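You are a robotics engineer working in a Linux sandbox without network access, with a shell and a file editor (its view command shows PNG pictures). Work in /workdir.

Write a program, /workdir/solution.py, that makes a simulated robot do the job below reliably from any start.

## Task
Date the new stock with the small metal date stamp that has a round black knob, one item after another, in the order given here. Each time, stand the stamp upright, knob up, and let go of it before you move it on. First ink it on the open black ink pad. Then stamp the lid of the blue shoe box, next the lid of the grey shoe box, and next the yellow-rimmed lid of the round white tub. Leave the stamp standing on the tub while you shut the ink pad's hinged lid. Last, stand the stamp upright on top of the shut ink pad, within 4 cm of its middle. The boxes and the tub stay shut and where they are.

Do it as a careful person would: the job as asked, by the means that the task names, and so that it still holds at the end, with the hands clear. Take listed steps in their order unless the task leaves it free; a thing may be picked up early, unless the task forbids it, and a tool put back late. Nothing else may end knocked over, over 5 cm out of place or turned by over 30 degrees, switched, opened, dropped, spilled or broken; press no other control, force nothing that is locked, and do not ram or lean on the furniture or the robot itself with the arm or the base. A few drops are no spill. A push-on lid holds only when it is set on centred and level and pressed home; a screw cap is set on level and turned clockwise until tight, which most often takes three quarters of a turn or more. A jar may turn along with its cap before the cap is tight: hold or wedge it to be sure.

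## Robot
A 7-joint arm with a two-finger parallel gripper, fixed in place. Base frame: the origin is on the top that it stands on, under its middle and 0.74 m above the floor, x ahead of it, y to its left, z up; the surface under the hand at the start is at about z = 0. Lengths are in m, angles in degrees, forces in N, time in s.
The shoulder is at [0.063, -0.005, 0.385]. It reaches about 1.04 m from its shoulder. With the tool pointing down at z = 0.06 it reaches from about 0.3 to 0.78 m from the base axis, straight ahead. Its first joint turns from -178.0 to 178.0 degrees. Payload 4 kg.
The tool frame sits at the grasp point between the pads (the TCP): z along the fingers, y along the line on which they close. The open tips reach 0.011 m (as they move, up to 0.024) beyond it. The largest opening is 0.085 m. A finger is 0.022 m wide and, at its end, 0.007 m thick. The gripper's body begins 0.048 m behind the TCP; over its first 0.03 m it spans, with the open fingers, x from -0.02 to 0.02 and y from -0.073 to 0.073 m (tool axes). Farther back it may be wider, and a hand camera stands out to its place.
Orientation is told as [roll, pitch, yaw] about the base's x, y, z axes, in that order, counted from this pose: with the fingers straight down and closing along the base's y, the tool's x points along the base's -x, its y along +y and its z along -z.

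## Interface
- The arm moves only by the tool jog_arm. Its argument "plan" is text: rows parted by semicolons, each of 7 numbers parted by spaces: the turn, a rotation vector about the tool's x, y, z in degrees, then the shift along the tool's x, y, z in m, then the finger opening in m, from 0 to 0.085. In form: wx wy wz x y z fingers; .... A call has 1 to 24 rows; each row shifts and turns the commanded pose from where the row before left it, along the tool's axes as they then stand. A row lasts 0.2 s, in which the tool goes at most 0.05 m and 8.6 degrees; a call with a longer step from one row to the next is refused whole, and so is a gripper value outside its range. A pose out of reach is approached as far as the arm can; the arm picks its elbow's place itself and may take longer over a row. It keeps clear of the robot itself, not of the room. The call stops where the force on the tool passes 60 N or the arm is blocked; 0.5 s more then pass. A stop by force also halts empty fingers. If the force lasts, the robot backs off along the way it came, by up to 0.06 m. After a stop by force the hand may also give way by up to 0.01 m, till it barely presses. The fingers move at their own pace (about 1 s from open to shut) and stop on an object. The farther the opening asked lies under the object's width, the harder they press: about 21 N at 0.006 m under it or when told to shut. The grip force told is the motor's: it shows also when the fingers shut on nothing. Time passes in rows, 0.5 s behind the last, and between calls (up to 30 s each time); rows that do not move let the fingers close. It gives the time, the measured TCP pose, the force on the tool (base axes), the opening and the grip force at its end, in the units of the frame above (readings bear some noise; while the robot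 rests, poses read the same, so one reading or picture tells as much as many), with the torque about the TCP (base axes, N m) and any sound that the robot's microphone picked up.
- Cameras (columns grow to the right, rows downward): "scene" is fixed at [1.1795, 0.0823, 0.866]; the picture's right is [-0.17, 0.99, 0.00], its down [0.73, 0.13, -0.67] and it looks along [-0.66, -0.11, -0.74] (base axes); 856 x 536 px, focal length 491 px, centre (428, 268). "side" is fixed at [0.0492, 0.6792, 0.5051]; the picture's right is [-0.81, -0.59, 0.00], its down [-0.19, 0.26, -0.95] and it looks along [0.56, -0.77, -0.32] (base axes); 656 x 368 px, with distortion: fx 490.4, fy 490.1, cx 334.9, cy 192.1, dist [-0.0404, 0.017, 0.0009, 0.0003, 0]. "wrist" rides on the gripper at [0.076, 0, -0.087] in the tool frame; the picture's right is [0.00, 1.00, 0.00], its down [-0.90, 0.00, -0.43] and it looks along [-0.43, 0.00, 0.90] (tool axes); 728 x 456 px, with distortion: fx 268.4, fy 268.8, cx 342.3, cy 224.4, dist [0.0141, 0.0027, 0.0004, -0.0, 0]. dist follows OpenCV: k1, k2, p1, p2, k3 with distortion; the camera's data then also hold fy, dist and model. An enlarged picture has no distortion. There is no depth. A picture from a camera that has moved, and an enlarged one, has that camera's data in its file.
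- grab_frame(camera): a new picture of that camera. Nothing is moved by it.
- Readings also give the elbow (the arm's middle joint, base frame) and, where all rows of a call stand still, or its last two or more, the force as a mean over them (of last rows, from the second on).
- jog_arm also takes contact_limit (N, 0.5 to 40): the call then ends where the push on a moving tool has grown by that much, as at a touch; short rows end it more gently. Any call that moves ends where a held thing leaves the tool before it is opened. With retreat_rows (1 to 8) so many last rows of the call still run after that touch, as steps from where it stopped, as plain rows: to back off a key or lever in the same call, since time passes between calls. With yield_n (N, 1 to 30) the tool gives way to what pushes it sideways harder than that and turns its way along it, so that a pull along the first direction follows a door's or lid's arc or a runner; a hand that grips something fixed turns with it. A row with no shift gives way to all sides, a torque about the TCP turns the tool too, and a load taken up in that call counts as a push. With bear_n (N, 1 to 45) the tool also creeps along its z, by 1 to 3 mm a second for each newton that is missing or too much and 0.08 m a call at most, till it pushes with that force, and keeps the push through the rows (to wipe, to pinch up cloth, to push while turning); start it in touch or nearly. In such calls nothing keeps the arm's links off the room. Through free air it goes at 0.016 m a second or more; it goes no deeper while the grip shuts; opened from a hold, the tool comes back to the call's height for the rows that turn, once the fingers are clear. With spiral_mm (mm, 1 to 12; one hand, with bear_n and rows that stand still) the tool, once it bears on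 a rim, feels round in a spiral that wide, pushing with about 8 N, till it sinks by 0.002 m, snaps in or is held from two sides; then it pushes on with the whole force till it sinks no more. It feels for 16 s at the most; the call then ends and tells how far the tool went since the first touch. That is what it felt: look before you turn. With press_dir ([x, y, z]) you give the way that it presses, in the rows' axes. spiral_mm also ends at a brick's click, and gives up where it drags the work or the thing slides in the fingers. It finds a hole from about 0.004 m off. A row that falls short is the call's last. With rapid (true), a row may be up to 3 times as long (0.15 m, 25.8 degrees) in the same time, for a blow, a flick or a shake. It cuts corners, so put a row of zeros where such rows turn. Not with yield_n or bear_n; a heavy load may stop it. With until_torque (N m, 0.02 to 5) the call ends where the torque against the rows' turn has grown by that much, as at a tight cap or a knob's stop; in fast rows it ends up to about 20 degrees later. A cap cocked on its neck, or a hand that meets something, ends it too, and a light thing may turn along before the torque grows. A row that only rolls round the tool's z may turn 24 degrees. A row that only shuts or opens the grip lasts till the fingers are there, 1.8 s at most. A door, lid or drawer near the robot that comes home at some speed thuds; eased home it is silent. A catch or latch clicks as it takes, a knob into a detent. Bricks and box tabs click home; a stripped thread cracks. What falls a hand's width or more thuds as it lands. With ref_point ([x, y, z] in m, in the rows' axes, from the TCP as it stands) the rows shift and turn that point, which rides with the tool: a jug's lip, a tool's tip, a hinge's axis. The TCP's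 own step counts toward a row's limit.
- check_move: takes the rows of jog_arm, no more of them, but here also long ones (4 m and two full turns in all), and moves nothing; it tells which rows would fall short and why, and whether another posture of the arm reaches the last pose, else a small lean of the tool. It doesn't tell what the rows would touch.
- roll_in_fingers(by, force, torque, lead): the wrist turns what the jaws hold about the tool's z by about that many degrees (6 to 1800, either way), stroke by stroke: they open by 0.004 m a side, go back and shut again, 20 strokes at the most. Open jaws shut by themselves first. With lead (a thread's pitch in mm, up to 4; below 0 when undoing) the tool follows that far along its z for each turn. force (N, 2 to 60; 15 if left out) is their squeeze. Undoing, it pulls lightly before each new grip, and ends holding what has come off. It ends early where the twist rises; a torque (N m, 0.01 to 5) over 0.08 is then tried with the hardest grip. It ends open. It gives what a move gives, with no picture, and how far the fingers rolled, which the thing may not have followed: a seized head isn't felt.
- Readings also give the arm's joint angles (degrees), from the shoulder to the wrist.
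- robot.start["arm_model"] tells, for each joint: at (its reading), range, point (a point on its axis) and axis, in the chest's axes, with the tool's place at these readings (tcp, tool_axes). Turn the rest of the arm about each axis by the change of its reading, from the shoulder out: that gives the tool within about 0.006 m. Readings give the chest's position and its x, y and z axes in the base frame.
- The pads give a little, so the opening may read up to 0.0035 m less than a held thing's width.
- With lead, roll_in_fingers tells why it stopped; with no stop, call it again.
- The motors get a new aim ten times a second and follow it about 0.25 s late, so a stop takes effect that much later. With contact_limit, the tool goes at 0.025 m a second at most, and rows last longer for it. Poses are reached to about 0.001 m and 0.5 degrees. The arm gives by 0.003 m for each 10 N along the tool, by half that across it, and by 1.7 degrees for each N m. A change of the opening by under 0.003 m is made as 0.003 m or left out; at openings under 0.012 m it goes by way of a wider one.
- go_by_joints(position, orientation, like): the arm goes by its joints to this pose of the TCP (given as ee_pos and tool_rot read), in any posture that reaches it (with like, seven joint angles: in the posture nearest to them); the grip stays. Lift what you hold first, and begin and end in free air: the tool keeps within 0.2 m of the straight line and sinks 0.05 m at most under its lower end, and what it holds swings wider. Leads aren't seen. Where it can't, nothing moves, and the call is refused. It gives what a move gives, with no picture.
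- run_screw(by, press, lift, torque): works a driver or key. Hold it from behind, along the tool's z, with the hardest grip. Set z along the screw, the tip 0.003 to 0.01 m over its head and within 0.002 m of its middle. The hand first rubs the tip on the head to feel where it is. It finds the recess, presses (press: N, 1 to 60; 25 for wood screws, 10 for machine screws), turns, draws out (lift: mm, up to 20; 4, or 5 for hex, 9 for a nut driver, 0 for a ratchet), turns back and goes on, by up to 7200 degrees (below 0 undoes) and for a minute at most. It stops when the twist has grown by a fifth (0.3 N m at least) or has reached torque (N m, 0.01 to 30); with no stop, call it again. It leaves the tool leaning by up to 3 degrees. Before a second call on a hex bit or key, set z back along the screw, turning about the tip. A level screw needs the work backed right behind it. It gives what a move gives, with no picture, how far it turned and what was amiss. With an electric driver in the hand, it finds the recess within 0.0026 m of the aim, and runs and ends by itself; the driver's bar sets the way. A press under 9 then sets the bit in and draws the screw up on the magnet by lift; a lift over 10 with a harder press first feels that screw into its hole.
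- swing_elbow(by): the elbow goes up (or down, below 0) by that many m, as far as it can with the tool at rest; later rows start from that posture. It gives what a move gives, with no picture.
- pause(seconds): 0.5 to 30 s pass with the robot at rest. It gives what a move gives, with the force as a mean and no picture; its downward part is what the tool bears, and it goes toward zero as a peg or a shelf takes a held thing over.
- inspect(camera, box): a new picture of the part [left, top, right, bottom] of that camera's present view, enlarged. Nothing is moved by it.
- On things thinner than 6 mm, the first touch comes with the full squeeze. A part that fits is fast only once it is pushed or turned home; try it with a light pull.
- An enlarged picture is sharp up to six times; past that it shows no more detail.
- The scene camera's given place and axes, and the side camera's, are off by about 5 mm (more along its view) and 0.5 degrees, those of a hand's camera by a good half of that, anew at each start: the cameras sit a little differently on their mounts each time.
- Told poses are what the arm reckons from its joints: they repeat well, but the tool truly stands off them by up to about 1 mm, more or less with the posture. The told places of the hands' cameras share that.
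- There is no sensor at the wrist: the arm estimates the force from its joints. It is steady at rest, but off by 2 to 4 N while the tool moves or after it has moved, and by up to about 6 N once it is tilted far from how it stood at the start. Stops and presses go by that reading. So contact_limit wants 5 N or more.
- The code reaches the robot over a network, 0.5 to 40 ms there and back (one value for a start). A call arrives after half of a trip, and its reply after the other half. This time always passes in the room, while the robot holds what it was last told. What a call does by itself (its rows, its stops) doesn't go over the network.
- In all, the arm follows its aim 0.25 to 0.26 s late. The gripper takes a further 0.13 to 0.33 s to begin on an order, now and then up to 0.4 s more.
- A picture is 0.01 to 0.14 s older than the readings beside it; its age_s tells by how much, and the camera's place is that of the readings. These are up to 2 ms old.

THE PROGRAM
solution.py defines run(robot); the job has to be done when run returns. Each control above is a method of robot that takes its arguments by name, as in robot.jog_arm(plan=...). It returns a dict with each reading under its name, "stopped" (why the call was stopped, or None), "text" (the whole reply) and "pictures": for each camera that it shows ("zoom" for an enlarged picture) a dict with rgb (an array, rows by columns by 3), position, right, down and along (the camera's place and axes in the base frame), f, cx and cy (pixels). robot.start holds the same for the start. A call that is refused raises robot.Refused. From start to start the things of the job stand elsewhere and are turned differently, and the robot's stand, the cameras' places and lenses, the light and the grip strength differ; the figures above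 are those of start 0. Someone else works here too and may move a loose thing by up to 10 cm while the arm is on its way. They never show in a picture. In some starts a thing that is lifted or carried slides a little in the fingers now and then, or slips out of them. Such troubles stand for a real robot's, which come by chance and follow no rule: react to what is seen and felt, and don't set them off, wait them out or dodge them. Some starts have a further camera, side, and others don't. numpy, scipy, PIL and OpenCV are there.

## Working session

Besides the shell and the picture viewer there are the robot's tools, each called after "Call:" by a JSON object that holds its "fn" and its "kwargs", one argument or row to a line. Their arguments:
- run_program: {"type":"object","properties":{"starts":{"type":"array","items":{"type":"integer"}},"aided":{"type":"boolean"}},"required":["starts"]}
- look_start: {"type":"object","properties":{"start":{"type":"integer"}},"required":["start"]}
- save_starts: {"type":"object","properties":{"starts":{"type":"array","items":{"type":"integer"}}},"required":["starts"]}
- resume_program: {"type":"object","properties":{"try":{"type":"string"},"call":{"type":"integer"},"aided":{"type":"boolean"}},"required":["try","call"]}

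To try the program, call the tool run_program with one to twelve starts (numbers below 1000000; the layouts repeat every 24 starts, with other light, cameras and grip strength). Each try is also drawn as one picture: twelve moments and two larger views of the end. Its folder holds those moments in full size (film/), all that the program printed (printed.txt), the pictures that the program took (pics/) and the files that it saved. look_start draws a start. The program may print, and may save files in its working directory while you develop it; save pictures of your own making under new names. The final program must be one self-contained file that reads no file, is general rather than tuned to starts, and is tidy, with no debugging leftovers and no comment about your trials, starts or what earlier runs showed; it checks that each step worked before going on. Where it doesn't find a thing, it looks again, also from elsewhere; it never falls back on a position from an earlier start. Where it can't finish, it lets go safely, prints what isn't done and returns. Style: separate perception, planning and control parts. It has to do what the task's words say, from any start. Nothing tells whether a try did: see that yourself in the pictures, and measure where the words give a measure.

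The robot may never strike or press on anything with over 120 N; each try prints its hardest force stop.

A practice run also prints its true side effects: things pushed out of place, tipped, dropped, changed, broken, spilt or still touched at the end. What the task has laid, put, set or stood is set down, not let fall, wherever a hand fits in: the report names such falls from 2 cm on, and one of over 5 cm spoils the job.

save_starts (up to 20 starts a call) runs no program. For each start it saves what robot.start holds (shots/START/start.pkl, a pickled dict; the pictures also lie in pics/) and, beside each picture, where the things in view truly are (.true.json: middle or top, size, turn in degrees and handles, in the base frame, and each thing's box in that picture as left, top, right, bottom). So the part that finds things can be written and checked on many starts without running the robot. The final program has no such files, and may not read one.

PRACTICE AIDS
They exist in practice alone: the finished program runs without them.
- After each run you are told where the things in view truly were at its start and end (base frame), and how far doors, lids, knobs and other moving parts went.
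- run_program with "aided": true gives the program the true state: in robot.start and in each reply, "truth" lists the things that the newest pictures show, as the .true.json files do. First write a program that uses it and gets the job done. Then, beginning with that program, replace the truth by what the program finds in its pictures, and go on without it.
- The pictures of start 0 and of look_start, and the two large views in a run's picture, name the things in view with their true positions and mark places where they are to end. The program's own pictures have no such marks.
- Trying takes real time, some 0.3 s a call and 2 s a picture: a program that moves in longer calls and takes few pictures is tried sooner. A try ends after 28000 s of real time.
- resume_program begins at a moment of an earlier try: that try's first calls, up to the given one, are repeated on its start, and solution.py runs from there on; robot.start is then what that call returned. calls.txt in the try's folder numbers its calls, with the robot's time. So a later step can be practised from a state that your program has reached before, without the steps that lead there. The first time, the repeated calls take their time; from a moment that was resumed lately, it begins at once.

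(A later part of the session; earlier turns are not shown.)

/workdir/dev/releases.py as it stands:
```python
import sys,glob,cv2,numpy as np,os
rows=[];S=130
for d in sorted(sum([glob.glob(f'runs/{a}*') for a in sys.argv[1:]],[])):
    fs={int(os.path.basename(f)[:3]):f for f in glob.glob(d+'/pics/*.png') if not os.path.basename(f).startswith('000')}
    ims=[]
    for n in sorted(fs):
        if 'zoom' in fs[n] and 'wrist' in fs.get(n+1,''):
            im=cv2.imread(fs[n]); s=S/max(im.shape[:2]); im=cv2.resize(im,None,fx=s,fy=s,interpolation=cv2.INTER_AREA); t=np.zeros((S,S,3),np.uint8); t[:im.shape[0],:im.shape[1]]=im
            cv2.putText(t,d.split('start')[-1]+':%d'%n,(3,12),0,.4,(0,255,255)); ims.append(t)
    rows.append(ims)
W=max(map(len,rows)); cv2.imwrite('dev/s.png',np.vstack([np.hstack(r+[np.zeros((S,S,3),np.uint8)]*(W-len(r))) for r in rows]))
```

View /workdir/dev/s.png

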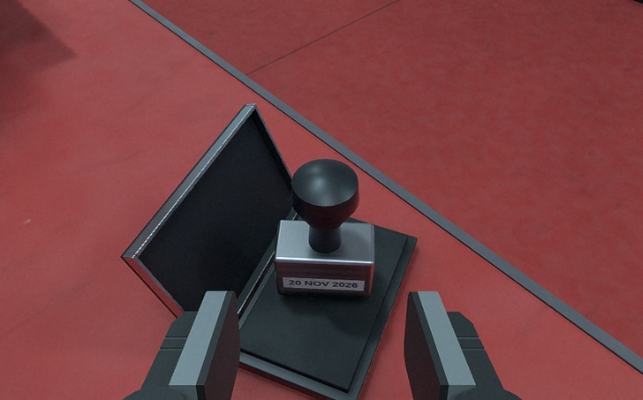

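Call:
{"fn": "run_program", "kwargs": {
  "starts": [96012,96013,96014,96015,96016,96017,96018,96019,96020,96021,96022,96023]
}}

```text
start 96012: the program ran to its end; ended at 218 s after 136 calls; force stops 0; side effects: none; picture: runs/069_start96012/film.png
truly, at the start (base frame, m): date stamp middle [0.351, -0.098, 0.041], turned 19.0 degrees; ink pad middle [0.455, -0.035, 0.007], turned -88.0 degrees; box lid middle [0.861, -0.27, 0.102], turned 180.0 degrees; box lid middle [0.441, -0.27, 0.102], turned 180.0 degrees; lid middle [0.918, -0.018, 0.106], turned 59.0 degrees; ink pad lid middle [0.509, -0.033, 0.04], turned to 110.1 degrees (shut 0.0, open 180.0); green-striped trainer middle [0.182, -0.431, 0.447], turned -90.0 degrees; trail shoe middle [0.181, -0.438, 0.278], turned -89.0 degrees; shoe box middle [0.441, -0.27, 0.058], turned 180.0 degrees; green-striped trainer middle [0.069, -0.431, 0.446], turned -91.0 degrees
truly, at the end (base frame, m): date stamp middle [0.454, -0.036, 0.056], turned 2.0 degrees; ink pad middle [0.455, -0.035, 0.007], turned -88.0 degrees; box lid middle [0.861, -0.27, 0.102], turned 180.0 degrees; box lid middle [0.441, -0.27, 0.102], turned 180.0 degrees; lid middle [0.918, -0.018, 0.106], turned 59.0 degrees; ink pad lid middle [0.455, -0.035, 0.014], turned to -0.0 degrees (shut 0.0, open 180.0); shoe box middle [0.441, -0.27, 0.058], turned 180.0 degrees; trail shoe middle [0.181, -0.438, 0.278], turned -89.0 degrees
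truly, parts that move: ink pad lid turns from 0 (shut) to 180 (open) degrees: 110.1 at the start, -0 to 110.1 on the way, -0 at the end

start 96013: the program ran to its end; ended at 211 s after 135 calls; force stops 0; side effects: none; picture: runs/069_start96013/film.png
truly, at the start (base frame, m): date stamp middle [0.308, 0.095, 0.041], turned -53.0 degrees; ink pad middle [0.558, 0.002, 0.007], turned -83.0 degrees; box lid middle [0.87, -0.302, 0.102], turned 180.0 degrees; box lid middle [0.45, -0.302, 0.102], turned 180.0 degrees; lid middle [0.858, 0.031, 0.106], turned -104.0 degrees; ink pad lid middle [0.612, 0.009, 0.04], turned to 110.1 degrees (shut 0.0, open 180.0)
truly, at the end (base frame, m): date stamp middle [0.557, 0.002, 0.056], turned -54.0 degrees; ink pad middle [0.558, 0.002, 0.007], turned -83.0 degrees; box lid middle [0.87, -0.302, 0.102], turned 180.0 degrees; box lid middle [0.45, -0.302, 0.102], turned 180.0 degrees; lid middle [0.858, 0.031, 0.106], turned -104.0 degrees; ink pad lid middle [0.558, 0.002, 0.014], turned to -0.0 degrees (shut 0.0, open 180.0); soda crystals tub middle [0.858, 0.031, 0.054], turned -104.0 degrees; shoe box middle [0.45, -0.302, 0.058], turned 180.0 degrees
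truly, parts that move: ink pad lid turns from 0 (shut) to 180 (open) degrees: 110.1 at the start, -0 to 110.1 on the way, -0 at the end

start 96014: the program ran to its end; ended at 206 s after 130 calls; force stops 0; side effects: none; picture: runs/069_start96014/film.png
truly, at the start (base frame, m): date stamp middle [0.427, 0.024, 0.041], turned -45.0 degrees; ink pad middle [0.679, 0.143, 0.007], turned 13.0 degrees; box lid middle [0.82, -0.139, 0.102], turned 180.0 degrees; box lid middle [0.4, -0.139, 0.102], turned 180.0 degrees; lid middle [0.86, 0.06, 0.106], turned 30.0 degrees; ink pad lid middle [0.667, 0.196, 0.04], turned to 110.1 degrees (shut 0.0, open 180.0)
truly, at the end (base frame, m): date stamp middle [0.675, 0.145, 0.056], turned 41.0 degrees; ink pad middle [0.679, 0.143, 0.007], turned 13.0 degrees; box lid middle [0.82, -0.139, 0.102], turned 180.0 degrees; box lid middle [0.4, -0.139, 0.102], turned 180.0 degrees; lid middle [0.86, 0.06, 0.106], turned 30.0 degrees; ink pad lid middle [0.679, 0.143, 0.014], turned to -0.0 degrees (shut 0.0, open 180.0); soda crystals tub middle [0.86, 0.06, 0.054], turned 30.0 degrees; shoe box middle [0.82, -0.139, 0.058], turned 180.0 degrees; shoe box middle [0.4, -0.139, 0.058], turned 180.0 degrees
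truly, parts that move: ink pad lid turns from 0 (shut) to 180 (open) degrees: 110.1 at the start, -0 to 110.1 on the way, -0 at the end

start 96015: the program ran to its end; ended at 197 s after 127 calls; force stops 0; side effects: none; picture: runs/069_start96015/film.png
truly, at the start (base frame, m): date stamp middle [0.344, 0.103, 0.041], turned -66.0 degrees; ink pad middle [0.667, 0.107, 0.007], turned 86.0 degrees; box lid middle [0.82, -0.136, 0.102], turned 180.0 degrees; box lid middle [0.4, -0.136, 0.102], turned 180.0 degrees; lid middle [0.824, 0.064, 0.106], turned -115.0 degrees; ink pad lid middle [0.613, 0.111, 0.04], turned to 110.1 degrees (shut 0.0, open 180.0); shoe box middle [0.4, -0.136, 0.058], turned 180.0 degrees; soda crystals tub middle [0.824, 0.064, 0.054], turned -115.0 degrees; shoe box middle [0.82, -0.136, 0.058], turned 180.0 degrees
truly, at the end (base frame, m): date stamp middle [0.665, 0.109, 0.056], turned -97.0 degrees; ink pad middle [0.667, 0.107, 0.007], turned 86.0 degrees; box lid middle [0.82, -0.136, 0.102], turned 180.0 degrees; box lid middle [0.4, -0.136, 0.102], turned 180.0 degrees; lid middle [0.824, 0.064, 0.106], turned -115.0 degrees; ink pad lid middle [0.667, 0.107, 0.014], turned to -0.0 degrees (shut 0.0, open 180.0); soda crystals tub middle [0.824, 0.064, 0.054], turned -115.0 degrees; shoe box middle [0.82, -0.136, 0.058], turned 180.0 degrees; shoe box middle [0.4, -0.136, 0.058], turned 180.0 degrees
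truly, parts that move: ink pad lid turns from 0 (shut) to 180 (open) degrees: 110.1 at the start, -0 to 110.1 on the way, -0 at the end

start 96016: the program ran to its end; ended at 243 s after 148 calls; force stops 0; side effects: none; picture: runs/069_start96016/film.png
truly, at the start (base frame, m): date stamp middle [0.3, -0.05, 0.041], turned -26.0 degrees; ink pad middle [0.747, 0.012, 0.007], turned -3.0 degrees; box lid middle [0.888, -0.22, 0.102], turned -180.0 degrees; box lid middle [0.468, -0.22, 0.102], turned -180.0 degrees; lid middle [1.023, 0.101, 0.106], turned 171.0 degrees; ink pad lid middle [0.75, 0.066, 0.04], turned to 110.1 degrees (shut 0.0, open 180.0)
truly, at the end (base frame, m): date stamp middle [0.747, 0.014, 0.056], turned -124.0 degrees; ink pad middle [0.747, 0.012, 0.007], turned -3.0 degrees; box lid middle [0.888, -0.22, 0.102], turned 180.0 degrees; box lid middle [0.468, -0.22, 0.102], turned -180.0 degrees; lid middle [1.023, 0.101, 0.106], turned 171.0 degrees; ink pad lid middle [0.747, 0.012, 0.014], turned to -0.0 degrees (shut 0.0, open 180.0); shoe box middle [0.468, -0.22, 0.058], turned -180.0 degrees; shoe box middle [0.888, -0.22, 0.058], turned 180.0 degrees; soda crystals tub middle [1.023, 0.101, 0.054], turned 171.0 degrees
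truly, parts that move: ink pad lid turns from 0 (shut) to 180 (open) degrees: 110.1 at the start, -0 to 110.1 on the way, -0 at the end

start 96017: the program ran to its end; ended at 225 s after 136 calls; force stops 0; side effects: none; picture: runs/069_start96017/film.png
truly, at the start (base frame, m): date stamp middle [0.384, -0.036, 0.041], turned -93.0 degrees; ink pad middle [0.419, 0.175, 0.007], turned 173.0 degrees; box lid middle [0.82, -0.197, 0.102], turned 180.0 degrees; box lid middle [0.4, -0.197, 0.102], turned 180.0 degrees; lid middle [0.873, 0.212, 0.106], turned -123.0 degrees; ink pad lid middle [0.412, 0.121, 0.04], turned to 110.1 degrees (shut 0.0, open 180.0)
truly, at the end (base frame, m): date stamp middle [0.419, 0.173, 0.056], turned -100.0 degrees; ink pad middle [0.419, 0.175, 0.007], turned 173.0 degrees; box lid middle [0.82, -0.197, 0.102], turned 180.0 degrees; box lid middle [0.4, -0.197, 0.102], turned 180.0 degrees; lid middle [0.873, 0.212, 0.106], turned -123.0 degrees; ink pad lid middle [0.419, 0.175, 0.014], turned to -0.0 degrees (shut 0.0, open 180.0); shoe box middle [0.4, -0.197, 0.058], turned 180.0 degrees
truly, parts that move: ink pad lid turns from 0 (shut) to 180 (open) degrees: 110.1 at the start, -0 to 110.1 on the way, -0 at the end

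start 96018: the program ran to its end; ended at 212 s after 131 calls; force stops 0; side effects: none; picture: runs/069_start96018/film.png
truly, at the start (base frame, m): date stamp middle [0.521, 0.188, 0.041], turned -86.0 degrees; ink pad middle [0.552, 0.084, 0.007], turned 162.0 degrees; box lid middle [0.826, -0.22, 0.102], turned 180.0 degrees; box lid middle [0.406, -0.22, 0.102], turned 180.0 degrees; lid middle [0.816, 0.005, 0.106], turned -87.0 degrees; ink pad lid middle [0.535, 0.032, 0.04], turned to 110.1 degrees (shut 0.0, open 180.0)
truly, at the end (base frame, m): date stamp middle [0.553, 0.085, 0.056], turned -139.0 degrees; ink pad middle [0.552, 0.084, 0.007], turned 162.0 degrees; box lid middle [0.826, -0.22, 0.102], turned 180.0 degrees; box lid middle [0.406, -0.22, 0.102], turned 180.0 degrees; lid middle [0.816, 0.005, 0.106], turned -87.0 degrees; ink pad lid middle [0.552, 0.084, 0.014], turned to -0.0 degrees (shut 0.0, open 180.0); soda crystals tub middle [0.816, 0.005, 0.054], turned -87.0 degrees; shoe box middle [0.406, -0.22, 0.058], turned 180.0 degrees
truly, parts that move: ink pad lid turns from 0 (shut) to 180 (open) degrees: 110.1 at the start, -0 to 110.1 on the way, -0 at the end

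start 96019: the program ran to its end; ended at 214 s after 133 calls; force stops 0; side effects: none; picture: runs/069_start96019/film.png
truly, at the start (base frame, m): date stamp middle [0.407, 0.165, 0.041], turned -111.0 degrees; ink pad middle [0.559, 0.024, 0.007], turned 118.0 degrees; box lid middle [0.82, -0.175, 0.102], turned 180.0 degrees; box lid middle [0.4, -0.175, 0.102], turned 180.0 degrees; lid middle [0.939, 0.041, 0.106], turned -7.0 degrees; ink pad lid middle [0.511, -0.002, 0.04], turned to 110.1 degrees (shut 0.0, open 180.0)
truly, at the end (base frame, m): date stamp middle [0.558, 0.024, 0.056], turned 136.0 degrees; ink pad middle [0.559, 0.024, 0.007], turned 118.0 degrees; box lid middle [0.82, -0.175, 0.102], turned 180.0 degrees; box lid middle [0.4, -0.175, 0.102], turned 180.0 degrees; lid middle [0.939, 0.041, 0.106], turned -7.0 degrees; ink pad lid middle [0.559, 0.024, 0.014], turned to -0.0 degrees (shut 0.0, open 180.0); shoe box middle [0.4, -0.175, 0.058], turned 180.0 degrees; shoe box middle [0.82, -0.175, 0.058], turned 180.0 degrees
truly, parts that move: ink pad lid turns from 0 (shut) to 180 (open) degrees: 110.1 at the start, -0 to 110.1 on the way, -0 at the end

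start 96020: the program ran to its end; ended at 205 s after 134 calls; force stops 0; side effects: none; picture: runs/069_start96020/film.png
truly, at the start (base frame, m): date stamp middle [0.343, 0.009, 0.041], turned -84.0 degrees; ink pad middle [0.622, 0.055, 0.007], turned 13.0 degrees; box lid middle [0.875, -0.27, 0.102], turned 180.0 degrees; box lid middle [0.455, -0.27, 0.102], turned 180.0 degrees; lid middle [0.837, 0.017, 0.106], turned 122.0 degrees; ink pad lid middle [0.61, 0.108, 0.04], turned to 110.1 degrees (shut 0.0, open 180.0); shoe box middle [0.455, -0.27, 0.058], turned 180.0 degrees; green-striped trainer middle [0.182, -0.431, 0.447], turned -90.0 degrees; trail shoe middle [0.181, -0.438, 0.278], turned -89.0 degrees
truly, at the end (base frame, m): date stamp middle [0.621, 0.054, 0.056], turned -159.0 degrees; ink pad middle [0.622, 0.055, 0.007], turned 13.0 degrees; box lid middle [0.875, -0.27, 0.102], turned 180.0 degrees; box lid middle [0.455, -0.27, 0.102], turned 180.0 degrees; lid middle [0.837, 0.017, 0.106], turned 122.0 degrees; ink pad lid middle [0.622, 0.055, 0.014], turned to -0.0 degrees (shut 0.0, open 180.0); soda crystals tub middle [0.837, 0.017, 0.054], turned 122.0 degrees; shoe box middle [0.455, -0.27, 0.058], turned 180.0 degrees
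truly, parts that move: ink pad lid turns from 0 (shut) to 180 (open) degrees: 110.1 at the start, -0 to 110.1 on the way, -0 at the end

start 96021: the program ran to its end; ended at 196 s after 131 calls; force stops 0; side effects: none; picture: runs/069_start96021/film.png
truly, at the start (base frame, m): date stamp middle [0.422, 0.406, 0.041], turned -155.0 degrees; ink pad middle [0.473, 0.092, 0.007], turned 132.0 degrees; box lid middle [0.278, -0.17, 0.102], turned 90.0 degrees; box lid middle [0.278, 0.25, 0.102], turned 90.0 degrees; lid middle [0.495, -0.218, 0.106], turned 16.0 degrees; ink pad lid middle [0.433, 0.056, 0.04], turned to 110.1 degrees (shut 0.0, open 180.0); soda crystals tub middle [0.495, -0.218, 0.054], turned 16.0 degrees; shoe box middle [0.278, -0.17, 0.058], turned 90.0 degrees
truly, at the end (base frame, m): date stamp middle [0.474, 0.092, 0.056], turned 129.0 degrees; ink pad middle [0.473, 0.092, 0.007], turned 132.0 degrees; box lid middle [0.278, -0.17, 0.102], turned 90.0 degrees; box lid middle [0.278, 0.25, 0.102], turned 90.0 degrees; lid middle [0.495, -0.218, 0.106], turned 16.0 degrees; ink pad lid middle [0.473, 0.092, 0.014], turned to -0.0 degrees (shut 0.0, open 180.0); shoe box middle [0.278, 0.25, 0.058], turned 90.0 degrees; soda crystals tub middle [0.495, -0.218, 0.054], turned 16.0 degrees; shoe box middle [0.278, -0.17, 0.058], turned 90.0 degrees
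truly, parts that move: ink pad lid turns from 0 (shut) to 180 (open) degrees: 110.1 at the start, -0 to 110.1 on the way, -0 at the end

start 96022: the program ran to its end; ended at 212 s after 132 calls; force stops 0; side effects: none; picture: runs/069_start96022/film.png
truly, at the start (base frame, m): date stamp middle [0.308, -0.053, 0.041], turned -144.0 degrees; ink pad middle [0.525, 0.11, 0.007], turned -149.0 degrees; box lid middle [0.87, -0.294, 0.102], turned 180.0 degrees; box lid middle [0.45, -0.294, 0.102], turned 180.0 degrees; lid middle [0.797, 0.03, 0.106], turned 121.0 degrees; ink pad lid middle [0.553, 0.063, 0.04], turned to 110.1 degrees (shut 0.0, open 180.0); trail shoe middle [0.081, -0.338, 0.278], turned -89.0 degrees; green-striped trainer middle [0.082, -0.331, 0.447], turned -90.0 degrees; shoe box middle [0.45, -0.294, 0.058], turned 180.0 degrees; mesh trainer middle [0.071, -0.338, 0.101], turned -89.0 degrees; trail shoe middle [-0.031, -0.34, 0.277], turned -91.0 degrees; shoelace middle [0.103, -0.318, 0.631]; knit trainer middle [0.071, -0.345, 0.623], turned -88.0 degrees; green-striped trainer middle [-0.031, -0.331, 0.446], turned -91.0 degrees
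truly, at the end (base frame, m): date stamp middle [0.525, 0.109, 0.056], turned 39.0 degrees; ink pad middle [0.525, 0.11, 0.007], turned -149.0 degrees; box lid middle [0.87, -0.294, 0.102], turned 180.0 degrees; box lid middle [0.45, -0.294, 0.102], turned 180.0 degrees; lid middle [0.797, 0.03, 0.106], turned 121.0 degrees; ink pad lid middle [0.525, 0.11, 0.014], turned to -0.0 degrees (shut 0.0, open 180.0); soda crystals tub middle [0.797, 0.03, 0.054], turned 121.0 degrees
truly, parts that move: ink pad lid turns from 0 (shut) to 180 (open) degrees: 110.1 at the start, -0 to 110.1 on the way, -0 at the end

start 96023: the program ran to its end; ended at 229 s after 142 calls; force stops 0; side effects: none; picture: runs/069_start96023/film.png
truly, at the start (base frame, m): date stamp middle [0.329, 0.176, 0.041], turned -8.0 degrees; ink pad middle [0.59, 0.54, 0.007], turned -152.0 degrees; box lid middle [0.769, 0.387, 0.102], turned -135.0 degrees; box lid middle [0.472, 0.09, 0.102], turned -135.0 degrees; lid middle [0.71, 0.711, 0.106], turned 13.0 degrees; ink pad lid middle [0.615, 0.492, 0.04], turned to 110.1 degrees (shut 0.0, open 180.0)
truly, at the end (base frame, m): date stamp middle [0.591, 0.536, 0.056], turned 37.0 degrees; ink pad middle [0.59, 0.54, 0.007], turned -152.0 degrees; box lid middle [0.769, 0.387, 0.102], turned -135.0 degrees; box lid middle [0.472, 0.09, 0.102], turned -135.0 degrees; lid middle [0.71, 0.711, 0.106], turned 13.0 degrees; ink pad lid middle [0.59, 0.54, 0.014], turned to -0.0 degrees (shut 0.0, open 180.0); shoe box middle [0.769, 0.387, 0.058], turned -135.0 degrees; soda crystals tub middle [0.71, 0.711, 0.054], turned 13.0 degrees; shoe box middle [0.472, 0.09, 0.058], turned -135.0 degrees
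truly, parts that move: ink pad lid turns from 0 (shut) to 180 (open) degrees: 110.1 at the start, -0 to 110.2 on the way, -0 at the end
```

```bash
cd /workdir && cat runs/069_*/printed.txt; python3 - <<'E'
import glob
for f in sorted(glob.glob('runs/06[389]_*/calls.txt')):
    L=[l.split() for l in open(f) if l[0].isdigit()]
    n=[L[i][1] for i in range(1,len(L)) if L[i][3]=='pause' and float(L[i][1])-float(L[i-1][1])>1.8]
    if n: print(f,'lost-grip recoveries at',n)
E
python3 dev/releases.py 069; python3 - <<'E'
import cv2,numpy as np
im=cv2.imread('/workdir/dev/s.png'); rows=[im[k:k+88] for k in range(0,im.shape[0],130)]
cv2.imwrite('/workdir/dev/s2.png',np.vstack(rows))
E
md5sum solution.py runs/069_start96023/solution.py runs/063_start324/solution.py; grep -n "open(\|truth\|pickle\|imwrite\|print(" solution.py; grep -n "^import\|^from" solution.py; grep -n -i "#.*\(trial\|start [0-9]\|earlier run\|debug\|todo\)" solution.py; sed -n 1,16p solution.py
```

```text
runs/063_start333/calls.txt lost-grip recoveries at ['47.6']
runs/068_start4801/calls.txt lost-grip recoveries at ['53.9', '87.8', '172.4', '206.9']
08564edc4be5525a4a761353e8f10d2d  solution.py
08564edc4be5525a4a761353e8f10d2d  runs/069_start96023/solution.py
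08564edc4be5525a4a761353e8f10d2d  runs/063_start324/solution.py
906:        def in_the_open(points):
2135:            print("Not done: keep the ink pad in its place.")
2180:        print(f"Not done: {', '.join(name for name, _ in steps)} ({reason}).")
8:import itertools
9:from contextlib import suppress
10:from copy import copy
11:from dataclasses import dataclass, field, replace
12:from functools import cached_property, lru_cache
14:import cv2
15:import numpy as np
16:from scipy import ndimage
17:from scipy.spatial import ConvexHull
18:from scipy.spatial.transform import Rotation
"""Ink a date stamp, stamp two shoe boxes and a tub, shut the ink pad, park the stamp on it.

The parts, in this order: shapes, perception, planning, control, and the job itself.
Lengths are in m and angles in degrees. A hand pose is an array (x, y, z, heading, lean, bank):
the fingers lean from straight down toward the heading, which is also the side of the hand
that its camera is on, and the bank tips the line on which they close out of the level.
"""
import itertools
from contextlib import suppress
from copy import copy
from dataclasses import dataclass, field, replace
from functools import cached_property, lru_cache

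import cv2
import numpy as np
from scipy import ndimage
```

View /workdir/dev/s2.png

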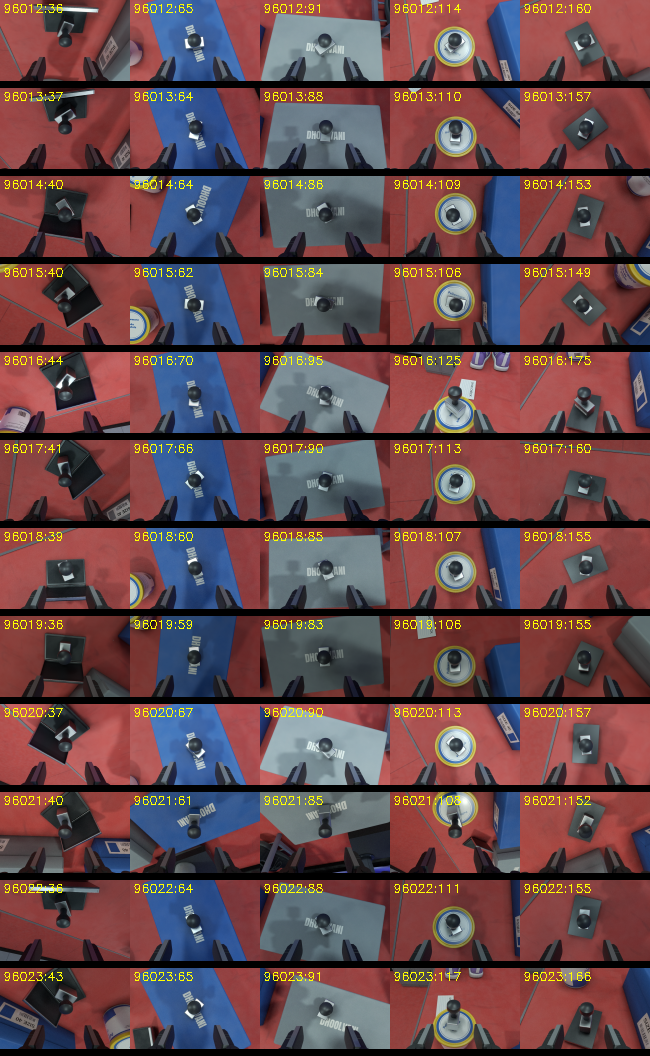

